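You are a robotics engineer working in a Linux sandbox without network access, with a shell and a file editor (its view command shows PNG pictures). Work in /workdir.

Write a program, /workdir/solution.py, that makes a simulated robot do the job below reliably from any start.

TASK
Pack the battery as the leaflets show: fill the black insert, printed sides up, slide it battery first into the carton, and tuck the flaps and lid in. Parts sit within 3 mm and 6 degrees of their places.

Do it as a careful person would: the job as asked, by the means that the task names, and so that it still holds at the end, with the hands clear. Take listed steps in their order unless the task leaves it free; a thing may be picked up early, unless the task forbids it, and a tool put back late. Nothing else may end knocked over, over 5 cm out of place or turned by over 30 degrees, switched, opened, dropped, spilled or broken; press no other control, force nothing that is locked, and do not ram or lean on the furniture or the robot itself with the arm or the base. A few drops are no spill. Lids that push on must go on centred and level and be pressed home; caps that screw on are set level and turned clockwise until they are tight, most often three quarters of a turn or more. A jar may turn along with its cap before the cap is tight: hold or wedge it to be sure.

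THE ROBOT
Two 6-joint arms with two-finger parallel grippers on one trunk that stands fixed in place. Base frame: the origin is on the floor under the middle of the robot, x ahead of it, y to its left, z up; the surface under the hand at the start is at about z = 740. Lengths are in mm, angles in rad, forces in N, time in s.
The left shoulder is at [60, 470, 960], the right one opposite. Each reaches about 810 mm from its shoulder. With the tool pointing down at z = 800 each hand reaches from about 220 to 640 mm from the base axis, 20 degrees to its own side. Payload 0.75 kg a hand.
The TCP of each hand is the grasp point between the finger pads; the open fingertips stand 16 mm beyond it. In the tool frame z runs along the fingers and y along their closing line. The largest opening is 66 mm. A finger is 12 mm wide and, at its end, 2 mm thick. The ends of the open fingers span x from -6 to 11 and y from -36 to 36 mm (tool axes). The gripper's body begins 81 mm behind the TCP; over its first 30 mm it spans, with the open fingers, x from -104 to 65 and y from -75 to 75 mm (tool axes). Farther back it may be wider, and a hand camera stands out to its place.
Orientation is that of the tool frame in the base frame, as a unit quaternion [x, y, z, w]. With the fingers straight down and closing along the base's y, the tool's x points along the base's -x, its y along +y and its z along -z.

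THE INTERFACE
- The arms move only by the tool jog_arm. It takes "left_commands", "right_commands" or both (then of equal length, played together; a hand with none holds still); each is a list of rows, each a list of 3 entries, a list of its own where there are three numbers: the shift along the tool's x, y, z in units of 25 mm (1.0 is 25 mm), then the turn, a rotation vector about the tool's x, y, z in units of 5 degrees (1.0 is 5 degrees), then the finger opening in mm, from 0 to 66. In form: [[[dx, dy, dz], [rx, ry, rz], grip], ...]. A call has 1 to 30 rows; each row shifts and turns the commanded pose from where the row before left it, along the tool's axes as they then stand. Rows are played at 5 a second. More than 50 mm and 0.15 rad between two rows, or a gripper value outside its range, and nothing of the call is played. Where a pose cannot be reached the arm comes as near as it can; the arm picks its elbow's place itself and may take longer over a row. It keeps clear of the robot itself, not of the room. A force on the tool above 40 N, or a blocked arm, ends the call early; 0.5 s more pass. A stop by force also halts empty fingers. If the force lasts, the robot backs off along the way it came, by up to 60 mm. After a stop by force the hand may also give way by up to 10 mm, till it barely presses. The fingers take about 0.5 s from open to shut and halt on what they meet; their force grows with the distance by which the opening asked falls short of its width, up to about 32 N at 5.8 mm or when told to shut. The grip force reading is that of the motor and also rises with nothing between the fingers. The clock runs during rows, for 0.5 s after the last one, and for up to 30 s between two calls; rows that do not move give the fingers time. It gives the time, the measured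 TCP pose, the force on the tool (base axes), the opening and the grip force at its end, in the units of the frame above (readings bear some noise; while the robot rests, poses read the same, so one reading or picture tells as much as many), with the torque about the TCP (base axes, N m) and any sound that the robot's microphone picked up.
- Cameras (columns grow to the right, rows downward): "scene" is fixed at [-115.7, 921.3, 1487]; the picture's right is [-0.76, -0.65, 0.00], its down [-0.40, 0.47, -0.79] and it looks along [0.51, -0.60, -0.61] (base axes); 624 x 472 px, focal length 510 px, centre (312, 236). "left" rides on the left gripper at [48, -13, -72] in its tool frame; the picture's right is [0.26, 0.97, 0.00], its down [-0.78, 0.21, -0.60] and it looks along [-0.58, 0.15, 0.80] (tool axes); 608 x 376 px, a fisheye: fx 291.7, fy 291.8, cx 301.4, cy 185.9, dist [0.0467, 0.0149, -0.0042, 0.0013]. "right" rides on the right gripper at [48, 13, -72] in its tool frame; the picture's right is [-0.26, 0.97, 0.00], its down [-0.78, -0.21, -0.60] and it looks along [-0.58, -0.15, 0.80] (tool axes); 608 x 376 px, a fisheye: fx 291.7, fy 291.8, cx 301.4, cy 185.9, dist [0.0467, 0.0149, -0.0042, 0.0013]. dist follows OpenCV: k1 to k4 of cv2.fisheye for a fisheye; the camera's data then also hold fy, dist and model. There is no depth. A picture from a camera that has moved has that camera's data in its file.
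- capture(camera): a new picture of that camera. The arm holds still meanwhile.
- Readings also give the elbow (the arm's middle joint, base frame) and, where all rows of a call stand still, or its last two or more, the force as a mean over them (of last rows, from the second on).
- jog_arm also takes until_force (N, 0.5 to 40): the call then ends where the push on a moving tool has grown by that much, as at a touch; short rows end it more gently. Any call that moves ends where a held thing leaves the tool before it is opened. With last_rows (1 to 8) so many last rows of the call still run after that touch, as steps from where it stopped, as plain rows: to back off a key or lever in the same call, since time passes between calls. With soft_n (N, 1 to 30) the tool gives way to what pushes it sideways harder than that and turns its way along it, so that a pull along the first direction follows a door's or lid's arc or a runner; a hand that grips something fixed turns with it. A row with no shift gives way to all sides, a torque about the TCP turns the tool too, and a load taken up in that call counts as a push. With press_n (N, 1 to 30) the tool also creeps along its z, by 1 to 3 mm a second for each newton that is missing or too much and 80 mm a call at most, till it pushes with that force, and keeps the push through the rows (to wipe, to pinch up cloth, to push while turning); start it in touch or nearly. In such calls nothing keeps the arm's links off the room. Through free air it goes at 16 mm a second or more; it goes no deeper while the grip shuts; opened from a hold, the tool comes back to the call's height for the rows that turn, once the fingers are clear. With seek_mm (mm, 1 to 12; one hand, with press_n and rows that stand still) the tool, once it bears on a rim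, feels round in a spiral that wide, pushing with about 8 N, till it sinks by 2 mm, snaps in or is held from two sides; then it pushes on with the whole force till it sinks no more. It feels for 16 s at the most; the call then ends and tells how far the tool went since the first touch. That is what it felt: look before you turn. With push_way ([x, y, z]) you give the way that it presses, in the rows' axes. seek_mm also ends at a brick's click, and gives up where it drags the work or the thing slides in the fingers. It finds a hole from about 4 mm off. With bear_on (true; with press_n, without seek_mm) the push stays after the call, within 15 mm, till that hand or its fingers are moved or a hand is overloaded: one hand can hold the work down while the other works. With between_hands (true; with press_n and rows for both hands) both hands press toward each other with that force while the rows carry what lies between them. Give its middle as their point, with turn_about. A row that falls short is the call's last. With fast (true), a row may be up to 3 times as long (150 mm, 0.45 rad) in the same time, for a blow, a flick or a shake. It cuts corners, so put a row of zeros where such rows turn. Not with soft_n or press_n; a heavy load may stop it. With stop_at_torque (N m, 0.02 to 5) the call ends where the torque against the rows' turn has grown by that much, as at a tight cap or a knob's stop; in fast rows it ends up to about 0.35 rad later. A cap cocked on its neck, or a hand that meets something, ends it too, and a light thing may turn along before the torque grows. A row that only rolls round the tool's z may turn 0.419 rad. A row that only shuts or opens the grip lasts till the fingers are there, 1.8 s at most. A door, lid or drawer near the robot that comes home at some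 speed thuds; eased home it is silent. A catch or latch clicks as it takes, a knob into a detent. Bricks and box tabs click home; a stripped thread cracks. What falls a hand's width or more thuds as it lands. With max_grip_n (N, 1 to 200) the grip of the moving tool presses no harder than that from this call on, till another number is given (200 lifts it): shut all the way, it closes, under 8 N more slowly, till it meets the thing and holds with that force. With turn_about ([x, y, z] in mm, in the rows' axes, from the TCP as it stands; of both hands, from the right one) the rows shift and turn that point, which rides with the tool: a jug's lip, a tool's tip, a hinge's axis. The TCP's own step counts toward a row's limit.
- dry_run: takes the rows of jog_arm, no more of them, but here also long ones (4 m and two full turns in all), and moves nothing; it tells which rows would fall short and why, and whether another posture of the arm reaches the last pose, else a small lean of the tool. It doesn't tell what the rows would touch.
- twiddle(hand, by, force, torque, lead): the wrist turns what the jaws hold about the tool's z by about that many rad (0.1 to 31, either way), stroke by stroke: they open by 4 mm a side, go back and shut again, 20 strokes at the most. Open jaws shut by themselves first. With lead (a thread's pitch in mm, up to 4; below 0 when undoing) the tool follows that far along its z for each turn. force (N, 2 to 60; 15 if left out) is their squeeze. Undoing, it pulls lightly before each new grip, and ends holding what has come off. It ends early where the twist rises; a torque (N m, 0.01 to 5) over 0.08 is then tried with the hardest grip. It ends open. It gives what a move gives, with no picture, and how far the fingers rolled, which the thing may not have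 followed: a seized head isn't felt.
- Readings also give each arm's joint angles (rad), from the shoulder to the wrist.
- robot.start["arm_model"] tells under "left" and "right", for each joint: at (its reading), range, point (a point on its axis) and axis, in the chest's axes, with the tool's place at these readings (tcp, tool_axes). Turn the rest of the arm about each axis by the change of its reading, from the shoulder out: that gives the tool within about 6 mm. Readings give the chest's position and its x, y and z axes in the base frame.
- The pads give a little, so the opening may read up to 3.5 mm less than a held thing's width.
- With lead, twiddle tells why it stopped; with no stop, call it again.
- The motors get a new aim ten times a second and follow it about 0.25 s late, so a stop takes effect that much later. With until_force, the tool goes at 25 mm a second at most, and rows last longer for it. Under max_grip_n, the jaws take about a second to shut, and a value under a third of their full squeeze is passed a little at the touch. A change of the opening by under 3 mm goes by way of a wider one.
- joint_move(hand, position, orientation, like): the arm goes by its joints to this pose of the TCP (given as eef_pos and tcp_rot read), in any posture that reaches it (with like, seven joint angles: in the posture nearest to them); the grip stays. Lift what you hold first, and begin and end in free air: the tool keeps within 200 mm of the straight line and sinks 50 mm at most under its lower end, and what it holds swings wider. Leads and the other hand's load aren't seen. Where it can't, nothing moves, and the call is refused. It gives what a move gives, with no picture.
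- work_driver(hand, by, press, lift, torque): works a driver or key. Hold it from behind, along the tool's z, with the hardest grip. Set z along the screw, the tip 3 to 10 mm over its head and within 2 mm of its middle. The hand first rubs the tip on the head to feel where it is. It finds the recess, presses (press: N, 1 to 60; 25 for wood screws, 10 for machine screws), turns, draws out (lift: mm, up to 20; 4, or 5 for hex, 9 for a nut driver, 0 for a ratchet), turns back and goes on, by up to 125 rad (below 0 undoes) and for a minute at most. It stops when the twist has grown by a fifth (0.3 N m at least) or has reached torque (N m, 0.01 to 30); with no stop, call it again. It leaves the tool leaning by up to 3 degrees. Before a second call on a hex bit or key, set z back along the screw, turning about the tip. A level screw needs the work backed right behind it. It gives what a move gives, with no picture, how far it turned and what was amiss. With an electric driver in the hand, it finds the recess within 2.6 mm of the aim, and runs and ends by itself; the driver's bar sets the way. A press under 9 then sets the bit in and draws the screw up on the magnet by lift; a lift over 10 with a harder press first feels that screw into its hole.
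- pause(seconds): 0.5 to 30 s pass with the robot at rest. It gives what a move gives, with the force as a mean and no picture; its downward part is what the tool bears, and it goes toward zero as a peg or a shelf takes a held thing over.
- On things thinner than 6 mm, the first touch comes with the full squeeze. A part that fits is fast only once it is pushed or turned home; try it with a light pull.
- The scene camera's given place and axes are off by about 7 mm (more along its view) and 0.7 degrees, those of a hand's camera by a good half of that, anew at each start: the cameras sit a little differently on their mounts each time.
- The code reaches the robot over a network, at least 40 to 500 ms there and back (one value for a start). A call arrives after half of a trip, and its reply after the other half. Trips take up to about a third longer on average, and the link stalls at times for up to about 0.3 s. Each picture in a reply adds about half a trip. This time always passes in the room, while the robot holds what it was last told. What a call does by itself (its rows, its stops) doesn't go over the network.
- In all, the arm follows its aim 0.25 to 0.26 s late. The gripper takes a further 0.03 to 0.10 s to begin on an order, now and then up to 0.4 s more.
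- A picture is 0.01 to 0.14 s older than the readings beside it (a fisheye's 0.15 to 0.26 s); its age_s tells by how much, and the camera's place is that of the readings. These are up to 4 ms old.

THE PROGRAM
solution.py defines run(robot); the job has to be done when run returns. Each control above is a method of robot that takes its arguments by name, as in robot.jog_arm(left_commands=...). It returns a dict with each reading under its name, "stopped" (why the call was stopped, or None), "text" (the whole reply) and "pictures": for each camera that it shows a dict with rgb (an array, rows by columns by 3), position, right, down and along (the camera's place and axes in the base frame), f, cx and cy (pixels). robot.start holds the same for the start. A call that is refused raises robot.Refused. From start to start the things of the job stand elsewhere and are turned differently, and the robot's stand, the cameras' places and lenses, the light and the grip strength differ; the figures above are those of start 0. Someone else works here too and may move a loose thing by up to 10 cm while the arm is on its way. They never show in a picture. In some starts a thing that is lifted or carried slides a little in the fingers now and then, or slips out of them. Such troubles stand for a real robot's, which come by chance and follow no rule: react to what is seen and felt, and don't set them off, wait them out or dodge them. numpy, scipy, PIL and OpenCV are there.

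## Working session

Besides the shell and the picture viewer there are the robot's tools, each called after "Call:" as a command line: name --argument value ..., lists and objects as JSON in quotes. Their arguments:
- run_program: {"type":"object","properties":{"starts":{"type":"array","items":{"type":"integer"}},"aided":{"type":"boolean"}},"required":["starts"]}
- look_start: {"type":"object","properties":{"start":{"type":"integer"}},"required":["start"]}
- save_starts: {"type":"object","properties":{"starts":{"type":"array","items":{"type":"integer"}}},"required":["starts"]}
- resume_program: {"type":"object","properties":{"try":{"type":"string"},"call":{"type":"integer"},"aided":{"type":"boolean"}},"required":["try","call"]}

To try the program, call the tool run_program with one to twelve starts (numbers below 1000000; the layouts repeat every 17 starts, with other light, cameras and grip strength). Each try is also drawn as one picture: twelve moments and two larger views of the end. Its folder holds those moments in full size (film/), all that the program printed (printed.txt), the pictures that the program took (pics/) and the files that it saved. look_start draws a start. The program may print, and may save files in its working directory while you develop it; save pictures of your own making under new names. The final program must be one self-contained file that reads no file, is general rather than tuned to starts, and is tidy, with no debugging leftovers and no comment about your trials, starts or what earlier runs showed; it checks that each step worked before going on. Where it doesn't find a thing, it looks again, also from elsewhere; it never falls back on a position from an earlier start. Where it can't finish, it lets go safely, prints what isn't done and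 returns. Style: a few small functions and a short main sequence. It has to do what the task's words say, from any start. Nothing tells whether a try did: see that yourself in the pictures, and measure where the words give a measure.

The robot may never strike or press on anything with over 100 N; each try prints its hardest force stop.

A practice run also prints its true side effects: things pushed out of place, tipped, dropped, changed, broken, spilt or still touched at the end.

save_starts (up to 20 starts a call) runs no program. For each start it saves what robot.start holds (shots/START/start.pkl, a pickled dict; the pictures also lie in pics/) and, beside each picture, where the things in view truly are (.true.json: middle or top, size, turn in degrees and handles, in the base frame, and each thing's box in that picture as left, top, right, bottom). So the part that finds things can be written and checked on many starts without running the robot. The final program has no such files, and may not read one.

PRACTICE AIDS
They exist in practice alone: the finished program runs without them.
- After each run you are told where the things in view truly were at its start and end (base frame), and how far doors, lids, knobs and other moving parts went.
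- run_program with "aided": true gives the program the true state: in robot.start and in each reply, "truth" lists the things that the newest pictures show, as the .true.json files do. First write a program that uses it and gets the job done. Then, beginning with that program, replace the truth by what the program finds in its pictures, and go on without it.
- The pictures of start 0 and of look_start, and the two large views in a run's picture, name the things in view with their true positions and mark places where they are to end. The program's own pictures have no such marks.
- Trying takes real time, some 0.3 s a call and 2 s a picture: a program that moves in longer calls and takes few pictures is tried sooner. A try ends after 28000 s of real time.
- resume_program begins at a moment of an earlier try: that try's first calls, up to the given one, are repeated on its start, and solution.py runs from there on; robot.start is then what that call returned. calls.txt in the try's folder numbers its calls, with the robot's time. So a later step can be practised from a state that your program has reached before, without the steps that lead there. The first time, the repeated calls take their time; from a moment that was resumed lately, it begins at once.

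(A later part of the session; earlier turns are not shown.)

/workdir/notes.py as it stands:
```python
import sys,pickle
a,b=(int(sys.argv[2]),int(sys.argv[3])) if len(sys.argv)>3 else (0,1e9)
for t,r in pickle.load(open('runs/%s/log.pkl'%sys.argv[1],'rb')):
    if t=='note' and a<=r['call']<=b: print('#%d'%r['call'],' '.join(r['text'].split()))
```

Call:
run_program --starts '[60,61,62,63,64,65,66,67]' --aided true

```text
start 60: the program ran to its end; ended at 778 s after 391 calls; force stops 0; side effects: none; picture: runs/070_start60/film.png
truly, at the start (base frame, mm): pocket insert middle [248.0, -57.0, 747.0], turned -103.0 degrees; replacement battery middle [434.0, 79.0, 762.0], turned -95.0 degrees; warranty booklet middle [417.0, -110.0, 761.0], turned -95.0 degrees; adhesive strip pack middle [395.0, -18.0, 761.0], turned -95.0 degrees; adhesive strip pack middle [455.0, -23.0, 761.0], turned -95.0 degrees; open battery carton middle [320.0, 340.0, 780.0], turned 180.0 degrees; dust flap middle [376.0, 232.0, 781.0], turned to 105.0 degrees (shut 0.0, open 150.0); tuck tongue middle [320.0, 216.0, 768.0], turned to 80.0 degrees (shut -20.0, open 90.0); carton lid middle [320.0, 231.0, 769.0], turned to 100.0 degrees (shut 0.0, open 175.0); dust flap middle [264.0, 232.0, 781.0], turned to 105.0 degrees (shut 0.0, open 150.0); parts rest middle [426.0, -10.0, 750.0], turned -95.0 degrees; white cell nest middle [475.0, -438.0, 746.0], turned -90.0 degrees; blue cell nest middle [475.0, -523.0, 746.0], turned -90.0 degrees; leaflet middle [650.0, -89.0, 873.0], turned -89.0 degrees; slim sample battery middle [625.0, -447.0, 762.0], turned 0.0 degrees; short sample battery middle [625.0, -525.0, 762.0], turned 0.0 degrees
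truly, at the end (base frame, mm): open battery carton middle [319.0, 340.0, 780.0], turned 180.0 degrees; tuck tongue middle [319.0, 244.0, 788.0], turned to -7.3 degrees (shut -20.0, open 90.0); white cell nest middle [475.0, -438.0, 746.0], turned -90.0 degrees; carton lid middle [319.0, 238.0, 780.0], turned to 11.3 degrees (shut 0.0, open 175.0); blue cell nest middle [475.0, -523.0, 746.0], turned -90.0 degrees; yellow cell nest middle [475.0, -608.0, 746.0], turned -90.0 degrees; leaflet middle [629.0, 370.0, 873.0], turned -90.0 degrees; slim sample battery middle [625.0, -447.0, 762.0], turned 0.0 degrees; short sample battery middle [625.0, -525.0, 762.0], turned 0.0 degrees; cell rest middle [625.0, -525.0, 750.0], turned -90.0 degrees; long sample battery middle [625.0, -603.0, 762.0], turned 0.0 degrees; folded red t-shirt middle [370.0, 798.0, 769.0], turned -89.0 degrees; folded grey t-shirt middle [366.0, 788.0, 749.0], turned -91.0 degrees
truly, parts that move: dust flap turns from 0 (shut) to 150 (open) degrees: 105 at the start, 105 to 105 on the way, 105 at the end; tuck tongue turns from -20 (shut) to 90 (open) degrees: 80 at the start, -25 to 80 on the way, -7.3 at the end; carton lid turns from 0 (shut) to 175 (open) degrees: 100 at the start, -0 to 100.8 on the way, 11.3 at the end; dust flap turns from 0 (shut) to 150 (open) degrees: 105 at the start, 105 to 105 on the way, 105 at the end; dust flap turns from 0 (shut) to 150 (open) degrees: 105 at the start, 105 to 105 on the way, 105 at the end; dust flap turns from 0 (shut) to 150 (open) degrees: 105 at the start, -0 to 105 on the way, 5.6 at the end; dust flap turns from 0 (shut) to 150 (open) degrees: 105 at the start, -0 to 105 on the way, 5.6 at the end
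#48 Trying again: DROP insert at [282.  14. 788.]
#113 Trying again: DROP strip pack at [270. -28. 779.]
#127 Trying again: the strip pack had to be nudged
#152 Trying again: DROP booklet at [ 402. -102.  782.]
#220 Trying again: DROP battery at [421.  81. 782.]
#233 Trying again: the battery had to be nudged
#252 Trying again: the battery had to be nudged
#391 The battery is packed.

start 61: the program ran to its end; ended at 831 s after 433 calls; force stops 0; side effects: none; picture: runs/070_start61/film.png
truly, at the start (base frame, mm): pocket insert middle [338.0, 189.0, 747.0], turned -79.0 degrees; replacement battery middle [542.0, 271.0, 762.0], turned -105.0 degrees; warranty booklet middle [493.0, 87.0, 761.0], turned -105.0 degrees; adhesive strip pack middle [487.0, 182.0, 761.0], turned -105.0 degrees; adhesive strip pack middle [545.0, 166.0, 761.0], turned -105.0 degrees; open battery carton middle [420.0, 490.0, 780.0], turned 180.0 degrees; tuck tongue middle [420.0, 366.0, 768.0], turned to 80.0 degrees (shut -20.0, open 90.0); carton lid middle [420.0, 381.0, 769.0], turned to 100.0 degrees (shut 0.0, open 175.0); dust flap middle [476.0, 382.0, 781.0], turned to 105.0 degrees (shut 0.0, open 150.0); parts rest middle [519.0, 184.0, 750.0], turned -105.0 degrees; white cell nest middle [575.0, -288.0, 746.0], turned -90.0 degrees; leaflet middle [745.0, 72.0, 873.0], turned -93.0 degrees
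truly, at the end (base frame, mm): open battery carton middle [421.0, 490.0, 780.0], turned 180.0 degrees; tuck tongue middle [421.0, 394.0, 788.0], turned to -7.4 degrees (shut -20.0, open 90.0); carton lid middle [421.0, 388.0, 780.0], turned to 11.6 degrees (shut 0.0, open 175.0); yellow cell nest middle [575.0, -458.0, 746.0], turned -90.0 degrees; blue cell nest middle [575.0, -373.0, 746.0], turned -90.0 degrees; white cell nest middle [575.0, -288.0, 746.0], turned -90.0 degrees; parts rest middle [519.0, 184.0, 750.0], turned -105.0 degrees
truly, parts that move: tuck tongue turns from -20 (shut) to 90 (open) degrees: 80 at the start, -25 to 80.1 on the way, -7.4 at the end; carton lid turns from 0 (shut) to 175 (open) degrees: 100 at the start, -0 to 100.3 on the way, 11.6 at the end; dust flap turns from 0 (shut) to 150 (open) degrees: 105 at the start, 5.7 to 105 on the way, 5.7 at the end; dust flap turns from 0 (shut) to 150 (open) degrees: 105 at the start, 105 to 105 on the way, 105 at the end; dust flap turns from 0 (shut) to 150 (open) degrees: 105 at the start, 105 to 105 on the way, 105 at the end; dust flap turns from 0 (shut) to 150 (open) degrees: 105 at the start, -0 to 105 on the way, 5.7 at the end; dust flap turns from 0 (shut) to 150 (open) degrees: 105 at the start, -0 to 105 on the way, 5.7 at the end; dust flap turns from 0 (shut) to 150 (open) degrees: 105 at the start, 105 to 105 on the way, 105 at the end
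#36 Trying again: DROP strip pack at [532. 163. 811.]
#61 Trying again: DROP strip pack at [349. 167. 809.]
#89 Trying again: the insert is not where it was
#198 Trying again: the booklet does not lie in its pocket
#211 Trying again: the booklet had to be nudged
#223 Trying again: the booklet had to be nudged
#235 Trying again: the booklet had to be nudged
#247 Trying again: the booklet had to be nudged
#259 Trying again: the booklet had to be nudged
#271 Trying again: the booklet had to be nudged
#283 Trying again: the booklet had to be nudged
#305 Trying again: DROP battery at [376. 251. 810.]
#433 The battery is packed.

start 62: the program ran to its end; ended at 389 s after 138 calls; force stops 0; side effects: none; picture: runs/070_start62/film.png
truly, at the start (base frame, mm): pocket insert middle [389.0, -64.0, 747.0], turned 91.0 degrees; replacement battery middle [568.0, 184.0, 762.0], turned -96.0 degrees; warranty booklet middle [548.0, -5.0, 761.0], turned -96.0 degrees; adhesive strip pack middle [528.0, 88.0, 761.0], turned -96.0 degrees; adhesive strip pack middle [587.0, 81.0, 761.0], turned -96.0 degrees; open battery carton middle [470.0, 390.0, 780.0], turned 180.0 degrees; folded red t-shirt middle [520.0, 848.0, 769.0], turned -89.0 degrees; folded grey t-shirt middle [516.0, 838.0, 749.0], turned -91.0 degrees
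truly, at the end (base frame, mm): pocket insert middle [389.0, -64.0, 747.0], turned 91.0 degrees; replacement battery middle [569.0, 181.0, 762.0], turned -96.0 degrees; warranty booklet middle [547.0, -8.0, 761.0], turned -97.0 degrees; adhesive strip pack middle [528.0, 85.0, 761.0], turned -97.0 degrees; adhesive strip pack middle [585.0, 56.0, 758.0], turned -91.0 degrees; open battery carton middle [470.0, 390.0, 780.0], turned 180.0 degrees; parts rest middle [559.0, 91.0, 750.0], turned -97.0 degrees; dust flap middle [526.0, 282.0, 781.0], turned to 105.0 degrees (shut 0.0, open 150.0); tuck tongue middle [470.0, 266.0, 768.0], turned to 80.0 degrees (shut -20.0, open 90.0); carton lid middle [470.0, 281.0, 769.0], turned to 100.0 degrees (shut 0.0, open 175.0); dust flap middle [414.0, 282.0, 781.0], turned to 105.0 degrees (shut 0.0, open 150.0); leaflet middle [784.0, -31.0, 873.0], turned -89.0 degrees; white cell nest middle [625.0, -388.0, 746.0], turned -90.0 degrees; blue cell nest middle [625.0, -473.0, 746.0], turned -90.0 degrees; yellow cell nest middle [625.0, -558.0, 746.0], turned -90.0 degrees; leaflet middle [800.0, 417.0, 873.0], turned -91.0 degrees
truly, parts that move: carton lid turns from 0 (shut) to 175 (open) degrees: 100 at the start, 100 to 100 on the way, 100 at the end; tuck tongue turns from -20 (shut) to 90 (open) degrees: 80 at the start, 80 to 80 on the way, 80 at the end; dust flap turns from 0 (shut) to 150 (open) degrees: 105 at the start, 105 to 105 on the way, 105 at the end; dust flap turns from 0 (shut) to 150 (open) degrees: 105 at the start, 105 to 105 on the way, 105 at the end; dust flap turns from 0 (shut) to 150 (open) degrees: 105 at the start, 105 to 105 on the way, 105 at the end
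#25 Trying again: the insert is not where it was
#31 Trying again: the insert is not where it was
#34 Trying again: the insert is out of reach
#35 Trying again: the insert is out of reach
#40 Trying again: the insert is out of reach
#58 Trying again: the strip pack had to be nudged
#66 Trying again: a place is out of the arm's reach
#73 Trying again: a place is out of the arm's reach
#84 Trying again: the strip pack had to be nudged
#92 Trying again: a place is out of the arm's reach
#99 Trying again: a place is out of the arm's reach
#110 Trying again: the strip pack had to be nudged
#114 Trying again: the strip pack is out of reach
#118 Trying again: the strip pack is out of reach
#119 Trying again: the strip pack is out of reach
#120 Trying again: the strip pack is out of reach
#121 Trying again: the strip pack is out of reach
#125 Trying again: the strip pack is out of reach
#126 Trying again: the strip pack is out of reach
#127 Trying again: the strip pack is out of reach
#128 Trying again: the strip pack is out of reach
#129 Trying again: the strip pack is out of reach
#130 Trying again: the strip pack is out of reach
#134 Trying again: the strip pack is out of reach
#135 Trying again: the strip pack is out of reach
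#136 Trying again: the strip pack is out of reach
#137 Trying again: the strip pack is out of reach
#138 Not done: load carton (the strip pack is out of reach)

start 63: the program ran to its end; ended at 732 s after 364 calls; force stops 0; side effects: none; picture: runs/070_start63/film.png
truly, at the start (base frame, mm): pocket insert middle [301.0, 131.0, 747.0], turned -65.0 degrees; replacement battery middle [521.0, 231.0, 762.0], turned -92.0 degrees; warranty booklet middle [515.0, 41.0, 761.0], turned -92.0 degrees; adhesive strip pack middle [488.0, 132.0, 761.0], turned -92.0 degrees; adhesive strip pack middle [548.0, 130.0, 761.0], turned -92.0 degrees; open battery carton middle [370.0, 440.0, 780.0], turned 180.0 degrees; dust flap middle [426.0, 332.0, 781.0], turned to 105.0 degrees (shut 0.0, open 150.0); tuck tongue middle [370.0, 316.0, 768.0], turned to 80.0 degrees (shut -20.0, open 90.0); carton lid middle [370.0, 331.0, 769.0], turned to 100.0 degrees (shut 0.0, open 175.0); dust flap middle [314.0, 332.0, 781.0], turned to 105.0 degrees (shut 0.0, open 150.0); parts rest middle [518.0, 141.0, 750.0], turned -92.0 degrees; leaflet middle [689.0, 35.0, 873.0], turned -90.0 degrees; leaflet middle [712.0, 483.0, 873.0], turned -94.0 degrees; white cell nest middle [525.0, -338.0, 746.0], turned -90.0 degrees
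truly, at the end (base frame, mm): open battery carton middle [370.0, 440.0, 780.0], turned 180.0 degrees; tuck tongue middle [369.0, 343.0, 788.0], turned to -7.6 degrees (shut -20.0, open 90.0); carton lid middle [369.0, 338.0, 780.0], turned to 11.8 degrees (shut 0.0, open 175.0); blue cell nest middle [525.0, -423.0, 746.0], turned -90.0 degrees; yellow cell nest middle [525.0, -508.0, 746.0], turned -90.0 degrees; white cell nest middle [525.0, -338.0, 746.0], turned -90.0 degrees; short sample battery middle [675.0, -425.0, 762.0], turned 0.0 degrees; leaflet middle [712.0, 483.0, 873.0], turned -94.0 degrees; long sample battery middle [675.0, -503.0, 762.0], turned 0.0 degrees; slim sample battery middle [675.0, -347.0, 762.0], turned 0.0 degrees; cell rest middle [675.0, -425.0, 750.0], turned -90.0 degrees; parts rest middle [518.0, 141.0, 750.0], turned -92.0 degrees
truly, parts that move: dust flap turns from 0 (shut) to 150 (open) degrees: 105 at the start, 105 to 105 on the way, 105 at the end; tuck tongue turns from -20 (shut) to 90 (open) degrees: 80 at the start, -25 to 80.1 on the way, -7.6 at the end; carton lid turns from 0 (shut) to 175 (open) degrees: 100 at the start, -0 to 100.2 on the way, 11.8 at the end; dust flap turns from 0 (shut) to 150 (open) degrees: 105 at the start, -0 to 105 on the way, 5.8 at the end; dust flap turns from 0 (shut) to 150 (open) degrees: 105 at the start, -0 to 105 on the way, 5.8 at the end; dust flap turns from 0 (shut) to 150 (open) degrees: 105 at the start, 105 to 105 on the way, 105 at the end; dust flap turns from 0 (shut) to 150 (open) degrees: 105 at the start, 105 to 105 on the way, 105 at the end; dust flap turns from 0 (shut) to 150 (open) degrees: 105 at the start, 105 to 105 on the way, 105 at the end
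#30 Trying again: row 15 (left hand): the held thing left the tool
#89 Trying again: DROP strip pack at [465. 126. 781.]
#144 Trying again: DROP booklet at [502.  42. 781.]
#203 Trying again: DROP battery at [483. 220. 779.]
#224 Trying again: row 5 (left hand): the held thing left the tool
#250 Trying again: row 15 (left hand): the held thing left the tool
#265 Trying again: the booklet had to be nudged
#364 The battery is packed.

start 64: the program ran to its end; ended at 1595 s after 519 calls; force stops 0; side effects: none; picture: runs/070_start64/film.png
truly, at the start (base frame, mm): pocket insert middle [227.0, 86.0, 747.0], turned -74.0 degrees; replacement battery middle [412.0, 129.0, 762.0], turned -99.0 degrees; warranty booklet middle [383.0, -59.0, 761.0], turned -99.0 degrees; adhesive strip pack middle [367.0, 34.0, 761.0], turned -99.0 degrees; adhesive strip pack middle [427.0, 25.0, 761.0], turned -99.0 degrees; open battery carton middle [320.0, 440.0, 780.0], turned 180.0 degrees; dust flap middle [376.0, 332.0, 781.0], turned to 105.0 degrees (shut 0.0, open 150.0); tuck tongue middle [320.0, 316.0, 768.0], turned to 80.0 degrees (shut -20.0, open 90.0); carton lid middle [320.0, 331.0, 769.0], turned to 100.0 degrees (shut 0.0, open 175.0); dust flap middle [264.0, 332.0, 781.0], turned to 105.0 degrees (shut 0.0, open 150.0); parts rest middle [399.0, 40.0, 750.0], turned -99.0 degrees; leaflet middle [649.0, 14.0, 873.0], turned -92.0 degrees; leaflet middle [653.0, 477.0, 873.0], turned -88.0 degrees; white cell nest middle [475.0, -338.0, 746.0], turned -90.0 degrees; blue cell nest middle [475.0, -423.0, 746.0], turned -90.0 degrees
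truly, at the end (base frame, mm): pocket insert middle [289.0, 108.0, 747.0], turned -99.0 degrees; replacement battery middle [412.0, 129.0, 762.0], turned -99.0 degrees; warranty booklet middle [383.0, -59.0, 761.0], turned -99.0 degrees; adhesive strip pack middle [264.0, 62.0, 745.0], turned -98.0 degrees; adhesive strip pack middle [298.0, 56.0, 745.0], turned -99.0 degrees; open battery carton middle [320.0, 440.0, 780.0], turned 180.0 degrees; parts rest middle [399.0, 40.0, 750.0], turned -99.0 degrees; dust flap middle [376.0, 332.0, 781.0], turned to 105.0 degrees (shut 0.0, open 150.0); dust flap middle [264.0, 332.0, 781.0], turned to 105.0 degrees (shut 0.0, open 150.0); carton lid middle [320.0, 331.0, 769.0], turned to 100.0 degrees (shut 0.0, open 175.0); tuck tongue middle [320.0, 316.0, 768.0], turned to 80.0 degrees (shut -20.0, open 90.0); leaflet middle [649.0, 14.0, 873.0], turned -92.0 degrees; white cell nest middle [475.0, -338.0, 746.0], turned -90.0 degrees; leaflet middle [653.0, 477.0, 873.0], turned -88.0 degrees; slim sample battery middle [625.0, -347.0, 762.0], turned 0.0 degrees; blue cell nest middle [475.0, -423.0, 746.0], turned -90.0 degrees
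truly, parts that move: dust flap turns from 0 (shut) to 150 (open) degrees: 105 at the start, 105 to 105 on the way, 105 at the end; tuck tongue turns from -20 (shut) to 90 (open) degrees: 80 at the start, 80 to 80 on the way, 80 at the end; carton lid turns from 0 (shut) to 175 (open) degrees: 100 at the start, 100 to 100 on the way, 100 at the end; dust flap turns from 0 (shut) to 150 (open) degrees: 105 at the start, 105 to 105 on the way, 105 at the end; dust flap turns from 0 (shut) to 150 (open) degrees: 105 at the start, 105 to 105 on the way, 105 at the end
#97 Trying again: DROP strip pack at [345.  36. 780.]
#155 Trying again: the booklet is not where it was
#169 Trying again: the booklet is not where it was
#183 Trying again: the booklet is not where it was
#197 Trying again: the booklet is not where it was
#211 Trying again: the booklet is not where it was
#225 Trying again: the booklet is not where it was
#239 Trying again: the booklet is not where it was
#253 Trying again: the booklet is not where it was
#267 Trying again: the booklet is not where it was
#281 Trying again: the booklet is not where it was
#295 Trying again: the booklet is not where it was
#309 Trying again: the booklet is not where it was
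#323 Trying again: the booklet is not where it was
#337 Trying again: the booklet is not where it was
#351 Trying again: the booklet is not where it was
#365 Trying again: the booklet is not where it was
#379 Trying again: the booklet is not where it was
#393 Trying again: the booklet is not where it was
#407 Trying again: the booklet is not where it was
#421 Trying again: the booklet is not where it was
#435 Trying again: the booklet is not where it was
#449 Trying again: the booklet is not where it was
#463 Trying again: the booklet is not where it was
#477 Trying again: the booklet is not where it was
#491 Trying again: the booklet is not where it was
#505 Trying again: the booklet is not where it was
#519 Not done: load carton (the booklet is not where it was)

start 65: the program ran to its end; ended at 712 s after 371 calls; force stops 0; side effects: none; picture: runs/070_start65/film.png
truly, at the start (base frame, mm): pocket insert middle [332.0, 37.0, 747.0], turned 90.0 degrees; replacement battery middle [459.0, 208.0, 762.0], turned -88.0 degrees; warranty booklet middle [467.0, 19.0, 761.0], turned -88.0 degrees; adhesive strip pack middle [433.0, 107.0, 761.0], turned -88.0 degrees; adhesive strip pack middle [493.0, 110.0, 761.0], turned -88.0 degrees; open battery carton middle [320.0, 440.0, 780.0], turned 180.0 degrees; tuck tongue middle [320.0, 316.0, 768.0], turned to 80.0 degrees (shut -20.0, open 90.0); dust flap middle [376.0, 332.0, 781.0], turned to 105.0 degrees (shut 0.0, open 150.0); carton lid middle [320.0, 331.0, 769.0], turned to 100.0 degrees (shut 0.0, open 175.0); parts rest middle [463.0, 119.0, 750.0], turned -88.0 degrees; white cell nest middle [475.0, -338.0, 746.0], turned -90.0 degrees; leaflet middle [676.0, 15.0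, 873.0], turned -85.0 degrees; blue cell nest middle [475.0, -423.0, 746.0], turned -90.0 degrees; slim sample battery middle [625.0, -347.0, 762.0], turned 0.0 degrees
truly, at the end (base frame, mm): open battery carton middle [320.0, 440.0, 780.0], turned -180.0 degrees; tuck tongue middle [320.0, 344.0, 788.0], turned to -7.6 degrees (shut -20.0, open 90.0); carton lid middle [320.0, 338.0, 780.0], turned to 11.8 degrees (shut 0.0, open 175.0); blue cell nest middle [475.0, -423.0, 746.0], turned -90.0 degrees; yellow cell nest middle [475.0, -508.0, 746.0], turned -90.0 degrees; white cell nest middle [475.0, -338.0, 746.0], turned -90.0 degrees; short sample battery middle [625.0, -425.0, 762.0], turned 0.0 degrees; long sample battery middle [625.0, -503.0, 762.0], turned 0.0 degrees; leaflet middle [666.0, 482.0, 873.0], turned -97.0 degrees; slim sample battery middle [625.0, -347.0, 762.0], turned 0.0 degrees; cell rest middle [625.0, -425.0, 750.0], turned -90.0 degrees; parts rest middle [463.0, 119.0, 750.0], turned -88.0 degrees
truly, parts that move: tuck tongue turns from -20 (shut) to 90 (open) degrees: 80 at the start, -25 to 80 on the way, -7.6 at the end; dust flap turns from 0 (shut) to 150 (open) degrees: 105 at the start, 5.8 to 105 on the way, 5.8 at the end; carton lid turns from 0 (shut) to 175 (open) degrees: 100 at the start, -0 to 100.2 on the way, 11.8 at the end; dust flap turns from 0 (shut) to 150 (open) degrees: 105 at the start, 105 to 105 on the way, 105 at the end; dust flap turns from 0 (shut) to 150 (open) degrees: 105 at the start, -0 to 105 on the way, 5.8 at the end; dust flap turns from 0 (shut) to 150 (open) degrees: 105 at the start, -0 to 105 on the way, 5.8 at the end; dust flap turns from 0 (shut) to 150 (open) degrees: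 105 at the start, 105 to 105 on the way, 105 at the end; dust flap turns from 0 (shut) to 150 (open) degrees: 105 at the start, 105 to 105 on the way, 105 at the end
#46 Trying again: DROP insert at [348. 139. 810.]
#97 Trying again: DROP strip pack at [433. 105. 782.]
#194 Trying again: DROP booklet at [385.  99. 787.]
#251 Trying again: DROP battery at [368. 224. 781.]
#371 The battery is packed.

start 66: the program ran to its end; ended at 1557 s after 703 calls; force stops 0; side effects: none; picture: runs/070_start66/film.png
truly, at the start (base frame, mm): pocket insert middle [353.0, 66.0, 747.0], turned 75.0 degrees; replacement battery middle [530.0, 178.0, 762.0], turned -85.0 degrees; warranty booklet middle [547.0, -11.0, 761.0], turned -85.0 degrees; adhesive strip pack middle [509.0, 76.0, 761.0], turned -85.0 degrees; adhesive strip pack middle [569.0, 81.0, 761.0], turned -85.0 degrees; open battery carton middle [420.0, 490.0, 780.0], turned 180.0 degrees; parts rest middle [538.0, 88.0, 750.0], turned -85.0 degrees; white cell nest middle [575.0, -288.0, 746.0], turned -90.0 degrees; dust flap middle [364.0, 382.0, 781.0], turned to 105.0 degrees (shut 0.0, open 150.0); tuck tongue middle [420.0, 366.0, 768.0], turned to 80.0 degrees (shut -20.0, open 90.0); carton lid middle [420.0, 381.0, 769.0], turned to 100.0 degrees (shut 0.0, open 175.0); blue cell nest middle [575.0, -373.0, 746.0], turned -90.0 degrees; dust flap middle [476.0, 382.0, 781.0], turned to 105.0 degrees (shut 0.0, open 150.0)
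truly, at the end (base frame, mm): open battery carton middle [420.0, 490.0, 780.0], turned 180.0 degrees; tuck tongue middle [420.0, 394.0, 788.0], turned to -7.3 degrees (shut -20.0, open 90.0); carton lid middle [420.0, 388.0, 780.0], turned to 11.4 degrees (shut 0.0, open 175.0); yellow cell nest middle [575.0, -458.0, 746.0], turned -90.0 degrees; blue cell nest middle [575.0, -373.0, 746.0], turned -90.0 degrees; white cell nest middle [575.0, -288.0, 746.0], turned -90.0 degrees; leaflet middle [689.0, 530.0, 873.0], turned -87.0 degrees
truly, parts that move: dust flap turns from 0 (shut) to 150 (open) degrees: 105 at the start, -0 to 105 on the way, 5.7 at the end; tuck tongue turns from -20 (shut) to 90 (open) degrees: 80 at the start, -25 to 80.1 on the way, -7.3 at the end; carton lid turns from 0 (shut) to 175 (open) degrees: 100 at the start, -0 to 100.4 on the way, 11.4 at the end; dust flap turns from 0 (shut) to 150 (open) degrees: 105 at the start, -0 to 105 on the way, 5.7 at the end; dust flap turns from 0 (shut) to 150 (open) degrees: 105 at the start, 5.7 to 105 on the way, 5.7 at the end; dust flap turns from 0 (shut) to 150 (open) degrees: 105 at the start, 105 to 105 on the way, 105 at the end; dust flap turns from 0 (shut) to 150 (open) degrees: 105 at the start, 105 to 105 on the way, 105 at the end; dust flap turns from 0 (shut) to 150 (open) degrees: 105 at the start, 37.8 to 105 on the way, 37.8 at the end
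#43 Trying again: DROP insert at [346.  72. 810.]
#116 Trying again: DROP strip pack at [465.  53. 780.]
#136 Trying again: the strip pack is not held
#203 Trying again: DROP booklet at [515. -10. 783.]
#232 Trying again: row 14 (right hand): the held thing left the tool
#268 Trying again: the booklet is not where it was
#299 Trying again: the booklet is not where it was
#327 Trying again: the booklet is not where it was
#361 Trying again: the booklet is not where it was
#385 Trying again: row 18 (left hand): the held thing left the tool
#508 Trying again: DROP battery at [417. 147. 778.]
#590 Trying again: DROP insert at [346.  58. 784.]
#703 The battery is packed.

start 67: the program ran to its end; ended at 694 s after 376 calls; force stops 0; side effects: none; picture: runs/070_start67/film.png
truly, at the start (base frame, mm): pocket insert middle [281.0, 132.0, 747.0], turned -71.0 degrees; replacement battery middle [488.0, 283.0, 762.0], turned -85.0 degrees; warranty booklet middle [506.0, 94.0, 761.0], turned -85.0 degrees; adhesive strip pack middle [468.0, 181.0, 761.0], turned -85.0 degrees; adhesive strip pack middle [528.0, 186.0, 761.0], turned -85.0 degrees; open battery carton middle [370.0, 540.0, 780.0], turned 180.0 degrees; dust flap middle [426.0, 432.0, 781.0], turned to 105.0 degrees (shut 0.0, open 150.0); tuck tongue middle [370.0, 416.0, 768.0], turned to 80.0 degrees (shut -20.0, open 90.0); dust flap middle [314.0, 432.0, 781.0], turned to 105.0 degrees (shut 0.0, open 150.0); carton lid middle [370.0, 431.0, 769.0], turned to 100.0 degrees (shut 0.0, open 175.0); parts rest middle [497.0, 194.0, 750.0], turned -85.0 degrees; leaflet middle [645.0, 576.0, 873.0], turned -87.0 degrees; leaflet middle [699.0, 118.0, 873.0], turned -85.0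 degrees; white cell nest middle [525.0, -238.0, 746.0], turned -90.0 degrees
truly, at the end (base frame, mm): open battery carton middle [370.0, 540.0, 780.0], turned 180.0 degrees; tuck tongue middle [370.0, 443.0, 788.0], turned to -7.6 degrees (shut -20.0, open 90.0); carton lid middle [370.0, 438.0, 780.0], turned to 11.7 degrees (shut 0.0, open 175.0); yellow cell nest middle [525.0, -408.0, 746.0], turned -90.0 degrees; blue cell nest middle [525.0, -323.0, 746.0], turned -90.0 degrees; white cell nest middle [525.0, -238.0, 746.0], turned -90.0 degrees; parts rest middle [497.0, 194.0, 750.0], turned -85.0 degrees; leaflet middle [645.0, 576.0, 873.0], turned -87.0 degrees; long sample battery middle [675.0, -403.0, 762.0], turned 0.0 degrees; short sample battery middle [675.0, -325.0, 762.0], turned 0.0 degrees; cell rest middle [675.0, -325.0, 750.0], turned -90.0 degrees
truly, parts that move: dust flap turns from 0 (shut) to 150 (open) degrees: 105 at the start, 105 to 105 on the way, 105 at the end; tuck tongue turns from -20 (shut) to 90 (open) degrees: 80 at the start, -25 to 80 on the way, -7.6 at the end; dust flap turns from 0 (shut) to 150 (open) degrees: 105 at the start, -0 to 105 on the way, 5.8 at the end; carton lid turns from 0 (shut) to 175 (open) degrees: 100 at the start, -0 to 100.2 on the way, 11.7 at the end; dust flap turns from 0 (shut) to 150 (open) degrees: 105 at the start, 105 to 105 on the way, 105 at the end; dust flap turns from 0 (shut) to 150 (open) degrees: 105 at the start, 105 to 105 on the way, 105 at the end; dust flap turns from 0 (shut) to 150 (open) degrees: 105 at the start, 105 to 105 on the way, 105 at the end; dust flap turns from 0 (shut) to 150 (open) degrees: 105 at the start, 105 to 105 on the way, 105 at the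 end
#41 Trying again: DROP strip pack at [346.  54. 811.]
#45 Trying again: the insert is not where it was
#70 Trying again: DROP insert at [311. 133. 789.]
#106 Trying again: the strip pack is not where it was
#233 Trying again: DROP battery at [392. 197. 779.]
#376 The battery is packed.
```

```bash
cd /workdir; python3 notes.py 070_start62 0 41 | grep -vE "fingers|settle" | cut -c1-170; echo; python3 notes.py 070_start64 140 184 | grep -vE "fingers|settle" | cut -c1-170; echo;  python3 notes.py 070_start66 232 300 | grep -vE "fingers|settle" | cut -c1-170
```

```text
#7 track l carton True 0.79 272/304 [ 0. 0.01 7.74 3.67 -1.35 -0. ]
#7 track l carton True 0.78 269/304 [-0.38 0.32 0.65 0.11 -0.06 -0.03]
#8 track l carton True 0.76 266/304 [ 0.18 0.04 0.15 0.14 -0.02 0. ]
#10 track l carton True 0.76 267/304 [ 0.57 1.27 0.7 0.18 -0.04 -0.03]
#10 track l insert True 0.76 111/140 [ 0.04 -0. -0.06 -0. 0.04 0.02]
#10 track l insert True 0.76 111/140 [ 0.06 -0.02 -0.05 -0. 0.04 -0.01]
#11 track l carton True 0.78 270/304 [ 0.14 0.03 -0.03 0.02 -0.09 -0.03]
#11 track l insert True 0.75 110/140 [-0.16 -0.09 -0.04 0.01 0.04 0.01]
#13 track l carton True 0.95 157/162 [-0.14 -2.14 -0.07 -0.04 -0.01 0.02]
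#13 track l insert False 0.77 74/92 [-14.12 6.72 0.01 0.01 0. -0.25]
#15 track l insert False 0.62 30/36 [-20.44 8.86 0.13 -0.01 0.03 0.04]
#15 track l parts rest True 0.86 107/113 [-0.01 0. -3.58 -0.32 0.25 0. ]
#15 track l parts rest True 0.86 107/113 [ 0.09 -0. -0.44 -0.04 0.03 -0. ]
#16 track l insert False 0.67 30/35 [-21.69 9.34 0.11 -0.01 0.02 0.13]
#16 track l parts rest True 0.86 106/112 [-0.72 -0.35 -0.36 -0.05 0.03 -0.03]
#16 track l strip pack True 1.00 146/146 [-0. -0. 0.33 0.03 -0.01 -0. ]
#16 track l strip pack True 1.00 146/146 [ 0.03 -0.05 0.32 0.03 -0.01 0.01]
#17 track l insert False 0.64 29/34 [-22.66 8.56 0.12 -0.01 0.02 0.09]
#17 track l parts rest True 0.86 108/114 [-0.76 -0.92 -0.25 -0.04 0.05 -0.08]
#17 track l strip pack True 1.00 146/146 [-0. 0. 0.26 0. -0. -0. ]
#17 track l strip pack True 1.00 146/146 [ 0.02 0.01 0.26 0. -0. -0. ]
#18 track l insert False 0.64 29/34 [-22.24 9.28 0.11 -0. 0.01 0.17]
#18 track l parts rest True 0.86 108/114 [-0.18 0.02 0.17 -0.01 0. -0.06]
#18 track l booklet True 1.00 164/164 [ 0. 0. 0.5 0.02 -0.05 0. ]
#18 track l booklet True 1.00 164/164 [-0.05 -0.03 0.3 0.01 -0.02 -0. ]
#19 track l insert False 0.64 29/34 [-22.1 9.37 0.1 -0. 0.01 0.15]
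#19 track l parts rest True 0.86 108/114 [ 0.03 0.18 -0.16 -0.03 0.01 -0.02]
#19 track l battery True 1.00 208/208 [-0. -0. 0.75 0.04 0.09 0. ]
#19 track l battery True 0.99 207/208 [ 0.31 -0.03 0.62 0.03 0.07 0. ]
#22 track l insert False 0.72 73/98 [-3.28 10.74 0.61 0.13 -0.03 0.48]
#25 PRINT Trying again: the insert is not where it was
#26 track l carton True 0.86 240/259 [-0.16 1. 1.16 0.04 0.34 0.37]
#26 track l insert True 0.92 73/79 [-0.01 -0.03 -0. -0.14 0.01 -0. ]
#26 track l insert True 0.92 73/79 [ 0.05 -0.02 0.01 -0.1 -0.01 0. ]
#26 ADOPT insert True [473.89 404.26 737.49 0. 4.19 89.81] -> [473.92 404.26 737.49 -0.19 4.19 89.81] astray
#28 track l insert False 1.00 48/48 [ 1.34 3.03 0.37 0.91 -0.58 0.44]
#31 PRINT Trying again: the insert is not where it was
#32 track l carton True 0.97 242/246 [-0.3 -0.15 0.21 -0.12 0.23 -0.19]
#34 track l carton True 0.92 292/304 [-1.92 -0.15 -0.07 0.05 0.07 0.03]
#34 track l insert True 0.72 104/127 [ 3.14 0.27 -1.69 0.31 1.22 0.19]
#34 track l insert True 0.73 107/130 [ 0.73 0.09 -0.83 -0.01 -0.08 -0.02]
#34 ADOPT insert True [465.53 437.32 735.89 8.58 24. 96.65] -> [464.77 439.46 733.16 9.07 25.2 97.07] astray
#34 PRINT Trying again: the insert is out of reach
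#35 track l carton True 0.92 291/304 [-0.03 0.01 -0.17 0.05 0.01 -0.03]
#35 track l insert True 0.76 109/130 [1.76 0.04 0.07 0.34 1.49 0.21]
#35 track l insert True 0.74 109/132 [-0. -0.02 0.24 0.01 0.18 0.02]
#35 ADOPT insert True [464.3 438.43 731.25 8.46 23.44 96.47] -> [464.1 440.01 730.67 9. 24.88 96.94] astray
#35 PRINT Trying again: the insert is out of reach
#36 track l carton True 0.92 291/304 [-0. 0. -0.1 0.05 0.01 -0.02]
#38 track l carton True 0.89 253/270 [-0.25 0.52 0.78 0.07 0.03 -0.07]
#40 track l carton True 0.92 291/304 [ 1.34 0.14 -0.52 0.04 -0.06 0.03]
#40 track l insert True 0.70 106/132 [1.52 0.02 0.25 0.32 1.46 0.19]
#40 track l insert True 0.70 106/132 [ 0.12 -0.01 0.11 0.03 0.18 0.03]
#40 ADOPT insert True [463.41 439. 728. 8.54 23. 96.42] -> [463.23 440.5 727.52 9.04 24.4 96.86] astray
#40 PRINT Trying again: the insert is out of reach
#41 track l carton True 0.94 295/304 [ 0.16 -0.02 -0.09 0.03 0.01 0.04]

#143 track l insert True 0.91 171/182 [ 0.01 0.43 0.02 0. 0.03 -0.11]
#143 misfit strip pack True [ 0.17 -0.34 0.25 -1.08 -0.07 -0.45] 0.91 132/146
#143 track l insert True 0.90 169/182 [ 0.01 0.04 -0.02 -0.01 0.03 -0.05]
#143 misfit strip pack True [-0.09 -0.14 0.32 -1.71 0.32 0.65] 1.00 146/146
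#147 track r insert True 1.00 220/220 [-5.11 -2.04 1.09 1.95 1.16 -1.3 ]
#149 track r insert True 0.99 160/161 [ 0.85 -6.2 3.72 -0.85 0.45 0.11]
#152 track r booklet False 0.45 74/164 [ 2.81 -4.19 0.45 0.03 0.01 -0.17]
#155 PRINT Trying again: the booklet is not where it was
#156 track l carton True 0.92 196/204 [ 2.45 0.81 -1.55 0.05 -0.24 1.12]
#156 track l insert True 1.00 103/103 [-5.37 3.99 -0.16 -0. 0.02 -0.54]
#156 track l parts rest True 1.00 79/79 [-0.03 -1.22 -1.14 -0.2 0.03 -0.2 ]
#161 track l insert True 1.00 199/199 [ 1.02 2.52 -0.48 0.17 -0.03 -0.02]
#161 track l parts rest True 1.00 128/128 [ 0.95 -0.36 0.01 0.02 -0. -0.09]
#161 track l booklet True 1.00 164/164 [ 0.04 -0.05 0.88 -0. -0.06 0.01]
#161 track l booklet True 1.00 164/164 [-0.03 0.04 0.65 -0.01 -0.04 0. ]
#161 ADOPT booklet True [381.21 -60.43 761.5 -0.69 -0.56 -99.26] -> [381.03 -60.42 760.02 -0.01 -0. -99.27] level
#166 track r booklet False 0.46 75/164 [-1.13 0.93 1.25 0.15 0.12 -0.04]
#169 PRINT Trying again: the booklet is not where it was
#170 track l carton True 0.93 190/197 [ 3.54 0.67 -0.66 0.04 -0.14 0.33]
#170 track l insert True 1.00 71/71 [-0.64 -0.27 -0.02 0. 0.01 0.02]
#170 track l parts rest True 1.00 76/76 [ 0.45 -0.05 -0.66 -0.14 -0.01 -0.15]
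#175 track l insert True 1.00 196/196 [-0.09 2.51 -0.24 0.18 -0.02 0.03]
#175 track l parts rest True 1.00 128/128 [ 0.32 0.08 0.34 0.06 0.02 -0.06]
#175 track l booklet True 1.00 164/164 [ 0.03 -0.06 0.73 0. -0.05 -0.02]
#175 track l booklet True 1.00 164/164 [-0.02 0.04 0.54 -0. -0.03 0. ]
#175 ADOPT booklet True [381.26 -60.7 761.13 -0.25 -0.78 -99.22] -> [381.09 -60.69 759.89 -0.01 -0. -99.24] level
#180 track r booklet False 0.43 71/164 [-1.53 1.25 1.71 0.16 0.17 -0.14]
#183 PRINT Trying again: the booklet is not where it was
#184 track l carton True 0.91 191/200 [ 0.91 0.71 -0.42 0.04 -0.11 0.19]
#184 track l insert True 1.00 73/73 [-0.42 -0.33 -0.03 0. 0.01 0.01]
#184 track l parts rest True 1.00 76/76 [ 0.34 0.17 -0.67 -0.16 -0.01 -0.06]

#232 PRINT Trying again: the arm was stopped: stopped in row 14 (right hand): the held thing left the tool; the commanded pose is now the measured one
#233 track l carton True 0.98 210/212 [-1.37 0.78 1.58 -0.04 0.15 0.14]
#233 track l insert True 0.82 166/192 [-1.03 -0.02 -0.19 0.01 0. -0.07]
#233 track l parts rest True 0.93 42/42 [ 0.97 -0.06 0. 0. 0. 0.03]
#238 track l insert True 0.91 190/202 [-1.66 0.5 -0.51 -0.02 0. -0.21]
#238 track l parts rest True 0.89 72/76 [-0.6 -0.6 -0.95 -0.09 0.03 0.14]
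#238 track l booklet True 1.00 164/164 [ 0. -0. 0.06 -0.07 -0.15 -0.01]
#238 track l booklet True 1.00 164/164 [-0. -0. 0.01 -0.06 -0.1 -0. ]
#238 ADOPT booklet True [421.15 20.31 752.54 -0.09 -1.58 -86.14] -> [421.15 20.31 752.61 -0.18 -1.75 -86.14] astray
#238 track l insert True 0.92 191/202 [ 0.02 0.11 0.15 0. -0.03 -0.16]
#238 misfit booklet False [ 5.82 -1.36 -0.34 14.11 1.08 -0.66] 0.73 120/164
#242 track l insert True 0.86 165/192 [-0.19 -1.83 -0.53 0.02 -0.03 -0.05]
#244 track l insert True 0.76 136/173 [ 0.6 0.32 0.36 0.12 -0.08 0.12]
#253 GRASP left insert level [385.45 73.39 739.75 0.05 -0.12 -84.33] grip [ 12.3 -10. 12.9 0. 20. -90. ] got [12.4 -9.23 13.49]
#255 hold insert w 15.7 0.61 85/116 [ 0.13 0.42 0.3 0.36 0. -0.27] hand [ 12.4 -9.23 13.49 -0.32 19.97 -89.9 ]
#258 hold insert w 15.7 0.61 84/116 [ 0.15 0.43 0.28 0.36 0.03 -0.24] hand [ 12.4 -9.23 13.49 -0.32 19.97 -89.9 ]
#263 track l insert True 0.79 137/174 [-1.15 0.29 -0.52 0.08 -0.03 0.2 ]
#265 track l booklet False 0.00 0/164 [-0. 0. 0. -0. -0. 0.]
#268 PRINT Trying again: the booklet is not where it was
#269 track l insert True 0.87 163/175 [-0.27 0.29 -0.16 0.02 -0.3 -0.13]
#269 track l booklet True 0.81 123/137 [ 0.01 0. 0.02 0.03 -0.01 -0.02]
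#269 track l booklet True 0.81 123/137 [ 0. 0. 0. -0.01 -0. 0. ]
#269 ADOPT booklet True [411.78 120.87 753.53 -0.25 0.46 -86.21] -> [411.78 120.87 753.54 -0.23 0.44 -86.22] astray
#269 track l insert True 0.87 163/175 [ 0.09 0. 0.18 0.01 -0.16 -0.06]
#269 misfit booklet False [ 3.65 -2.75 1.8 1.32 3.57 -2.72] 0.70 83/113
#271 track l insert True 0.83 157/187 [ 0.76 0.2 0.81 0.1 -0.11 0.04]
#273 track l insert True 0.80 133/170 [-0.69 -0.36 -0.2 0.09 0.02 0.13]
#283 GRASP left insert level [374.99 174.65 739.76 0.03 -0.08 -83.98] grip [ 12.3 -10. 10.84 0. 20. -90. ] got [12.29 -9.97 11.94]
#285 hold insert w 15.6 0.64 81/115 [-0.02 -0.08 0.49 0.26 0.1 -0.07] hand [ 12.29 -9.97 11.94 0.07 19.95 -89.93]
#289 hold insert w 15.6 0.70 92/136 [-0.02 -1.62 -0.72 -4.9 -0. 0.18] hand [ 12.28 -9.44 11.9 0.07 24.86 -90.11]
#294 track l insert True 0.77 130/175 [ 0.44 0.88 -0.42 0.04 0.01 -0.19]
#296 track l insert True 0.87 175/196 [-0.3 1.41 0.27 0.06 0.1 0.09]
#296 track l booklet False 0.52 86/164 [-10.44 -15.47 -8.13 10.49 -2.84 2.68]
#299 PRINT Trying again: the booklet is not where it was
#300 track l insert True 0.91 192/208 [ 0.17 -0.15 0.31 0.1 0. 0.09]
#300 track l parts rest True 0.69 31/31 [ 1.06 0.06 0.01 0. -0. -0.16]
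#300 track l booklet True 1.00 164/164 [-0. 0. 0. -0.01 0. -0.01]
#300 track l booklet True 1.00 164/164 [ 0. -0. -0.01 -0.01 -0. 0. ]
#300 ADOPT booklet True [422.71 19.58 753.32 0.07 -0.41 -86.82] -> [422.72 19.58 753.32 0.05 -0.4 -86.83] astray
#300 track l insert True 0.91 192/208 [-0. 0.02 0.06 0.07 0.03 0.05]
#300 misfit booklet False [ 2.67 0.74 -0.01 8.08 17.87 1.95] 0.58 72/125
```

```bash
cd /workdir && sed -n '1,/^LEVEL/p' src/d_vision.py; python3 sf.py 070_62:7 070_62:10 070_62:13 070_62:22 070_62:26 070_64:152
```

```text
# ---------------------------------------------------------------- seeing

class View:
    """A picture of a hand's camera, with the parts that the fingers hide."""

    def __init__(self, arm, picture):
        self.arm, self.lens = arm, picture
        self.rgb = cv2.GaussianBlur(picture["rgb"].astype(np.float32), (0, 0), .7)
        self.layers = np.dstack([self.rgb, tones(self.rgb)[..., 1]]).astype(np.float32)
        self.light = cv2.GaussianBlur(255 * (picture["rgb"] / 255) ** 2.2, (0, 0), .7).astype(np.float32)
        self.clear = np.zeros(self.rgb.shape[:2], np.uint8)
        self.clear[4:-4, 4:-4] = 1

    @property
    def pose(self):
        return self.arm.pose @ self.arm.camera

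    def pixels(self, T, points):
        """Where points show that are given in a frame T, which is given in the camera's."""
        points, lens = apply(T, points), self.lens
        out = np.hypot(points[..., 0], points[..., 1]) + 1e-9
        angle = np.arctan2(out, points[..., 2])
        bent = angle * np.polyval([*lens["dist"][::-1], 1], angle**2)
        return points[..., :2] * (bent / out)[..., None] * [lens["f"], lens["fy"]] + [lens["cx"], lens["cy"]]

    def hide(self, T, corners):
        points = np.array([a + share * (b - a) for a in corners for b in corners for share in (0, .25, .5)])
        hull = cv2.convexHull(self.pixels(T, points).astype(np.int32))
        cv2.fillConvexPoly(self.clear, hull, 0)
        cv2.polylines(self.clear, [hull], True, 0, 7)

    def sample(self, image, pixels):
        pixels = pixels.astype(np.float32)
        return cv2.remap(image, pixels[..., 0], pixels[..., 1], cv2.INTER_LINEAR)

    def colours(self, frame, points):
        """The colours at points that are given in a frame."""
        return self.sample(self.rgb, self.pixels(inv(self.pose) @ frame, points))

    def feel_edges(self, T, edges, radius):
        """Search across each edge point: gives its pixel, its normal, the way to the edge, and whether it shows."""
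        points, along, contrast, facing = np.split(edges, [3, 6, 10], axis=1)
        at = self.pixels(T, points)
        normal = (self.pixels(T, points + .1 * along) - at)[:, ::-1] * [-1, 1]
        normal /= norm(normal, axis=1, keepdims=True)
        steps = np.arange(-radius - 1, radius + 1.1, .5)
        line = at[:, None] + steps[:, None] * normal[:, None]
        clear = self.sample(self.clear, line)
        layers, light = (np.gradient(self.sample(image, line), .5, axis=1) * clear[..., None] for image in (self.layers, self.light))
        slope, fine = (layers * contrast[:, None]).sum(2), (light * contrast[:, None, :3]).sum(2)
        by_hue = contrast[:, 3] > 0
        slope[by_hue] += (layers[by_hue] @ BRIGHTER / 2).clip(0)
        fine[by_hue] = norm(layers[by_hue, :, :3], axis=2)
        best = (np.minimum(slope, .3 + .1 * slope) * (1 - .4 * (steps / radius)**2)).argmax(1)
        way, peak = steps[best], slope[np.arange(len(at)), best]
        for _ in range(3):
            weight = fine.clip(0)**2 * np.exp(-(steps - way[:, None])**2 / 3) + 1e-9
            way = weight @ steps / weight.sum(1)
        shows = (((inv(T)[:3, 3] - points) * facing).sum(1) > 0) & (clear[:, len(steps) // 2] > 0)
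        return at, normal, np.where(peak > .06, way, 99), shows

    def descend(self, T, edges, doubt, radius, twist):
        """Fit a pose to the edges within so many pixels: gives the motion to it and how well that is known."""
        for radius in [*np.geomspace(radius, 2, 6).round(), 2]:
            at, normal, way, shows = self.feel_edges(T @ motion(twist), edges, radius)
            slopes = np.array([((self.pixels(T @ motion(twist + step), edges[:, :3]) - at) * normal).sum(1) * 100
                               for step in np.eye(6) / 100]).T
            step = np.zeros(6)
            for spread in np.geomspace(radius / 2, max(radius / 6, .6), 6):
                weight = shows / (1 + ((way - slopes @ step) / spread)**2)**2 / max(1, spread)**2
                known = slopes.T @ (slopes * weight[:, None])
                step = np.linalg.solve(known + inv(doubt), slopes.T @ (weight * way) - inv(doubt) @ twist)
            twist = twist + step
        return twist, known

    def align(self, T, edges, doubt, reach, least, start=np.zeros(6)):
        """The best fit from a start and from `reach` mm around it, a near one first: its agreement, its motion, and what it tells."""
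        fits, expected = [], min(least, self.feel_edges(T @ motion(start), edges, 2)[3].sum())
        for x, y, share in ((0, 0, .1), (0, 0, 1), (0, 0, .4), (1, 0, .7), (-1, 0, .7), (0, 1, .7), (0, -1, .7)):
            radius = 2 + share * reach * 290 / norm(T[:3, 3])
            twist, known = self.descend(T, edges, doubt, radius, start + [x * reach, y * reach, 0, 0, 0, 0])
            fits.append((self.agreement(T @ motion(twist), edges, max(expected, least / 2)) - norm((twist - start)[:3]) / 80, twist, known))
            if fits[-1][0] > .9:
                break
        _, twist, known = max(fits, key=lambda fit: fit[0])
        return self.agreement(T @ motion(twist), edges, least), twist, known

    def agreement(self, T, edges, least=1):
        """The share of the edge points in view, so many at the least, that the picture bears out along and across."""
        near = max(1, 160 / norm(T[:3, 3]))
        *_, way, shows = self.feel_edges(T, edges, round(2 * near))
        met, along = shows & (abs(way) < 1.3 * near), abs(edges[:, 3]) > .7
        return min(met.sum() / max(shows.sum(), least), *[(met[some].sum() + 8) / (shows[some].sum() + 8) for some in (along, ~along)])

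    def share(self, T, shape, margin=0):
        """How much of a thing's top, and of a margin around it, is in clear view."""
        top = (grid(3, 1 / 6) + [0, 0, 1]) * (shape.size + [2 * margin, 2 * margin, 0])
        return self.sample(self.clear, self.pixels(T, top)).mean()

    def candidates(self, shape, middle, reach, count=6):
        """The poses within reach of a place at which the picture, seen from above, is most like the shape's drawing."""
        scale = max(shape.size) / 32
        half = int(max(np.hypot(box[1], box[3]) for box, _ in shape.drawing) / scale) + 2
        span, yaws = int(reach / scale), np.arange(0, 360, 6)
        pixels = self.pixels(inv(self.pose) @ pose(*middle + [0, 0, shape.size[2]]), grid(half + span, scale))
        image, clear = tones(self.sample(self.rgb, pixels)), self.sample(self.clear, pixels)[..., None]
        scores = np.array([likeness(image, clear, shape, apply(pose(yaw=-yaw), grid(half, scale))) for yaw in yaws])
        found = []
        while scores.max() > .4 and len(found) < count:
            turn, row, column = np.unravel_index(scores.argmax(), scores.shape)
            found.append(pose(*middle + grid(span, scale)[row, column], yaw=yaws[turn]))
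            scores[abs((yaws - yaws[turn] + 180) % 360 - 180) < 120, max(row - 8, 0):row + 9, max(column - 8, 0):column + 9] = 0
        return found


def grid(half, scale):
    steps = np.arange(-half, half + 1) * scale
    return np.dstack([*np.meshgrid(steps, steps), np.zeros((len(steps), len(steps)))])


def tones(rgb):
    """Brightness and two hues, of which a shadow changes only the first."""
    return np.log(np.add(rgb, 15) / 115) @ np.array([[1 / 3, -1.5, 1], [1 / 3, 3, 0], [1 / 3, -1.5, -1]])


def likeness(image, clear, shape, points):
    """The correlation of a shape's drawing with an image at each place, over the image's clear parts."""
    def total(a, b):
        return fftconvolve(a.astype(np.float32), b[::-1, ::-1].astype(np.float32), "valid", axes=(0, 1))

    def spread(squares, sums):
        return (squares - sums**2 / count).sum(2).clip(0) + .002 * count[..., 0]

    paint, inside = np.zeros(points.shape), np.zeros((*points.shape[:2], 1))
    for box, colour in shape.drawing:
        paint[within(points, box)], inside[within(points, box)] = tones(colour), 1
    image, count = image * clear, total(clear, inside).clip(0) + 1
    seen, drawn = total(image, inside), total(clear, paint)
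    shared = (total(image, paint) - seen * drawn / count).sum(2) * np.sqrt(count[..., 0] / inside.sum())
    return shared / np.sqrt(spread(total(image**2, inside), seen) * spread(total(clear, paint**2), drawn))


LEVEL = np.diag([15, 15, .5, .15, .15, 8]) ** 2     # the doubt about a thing that lies flat at a known height
```

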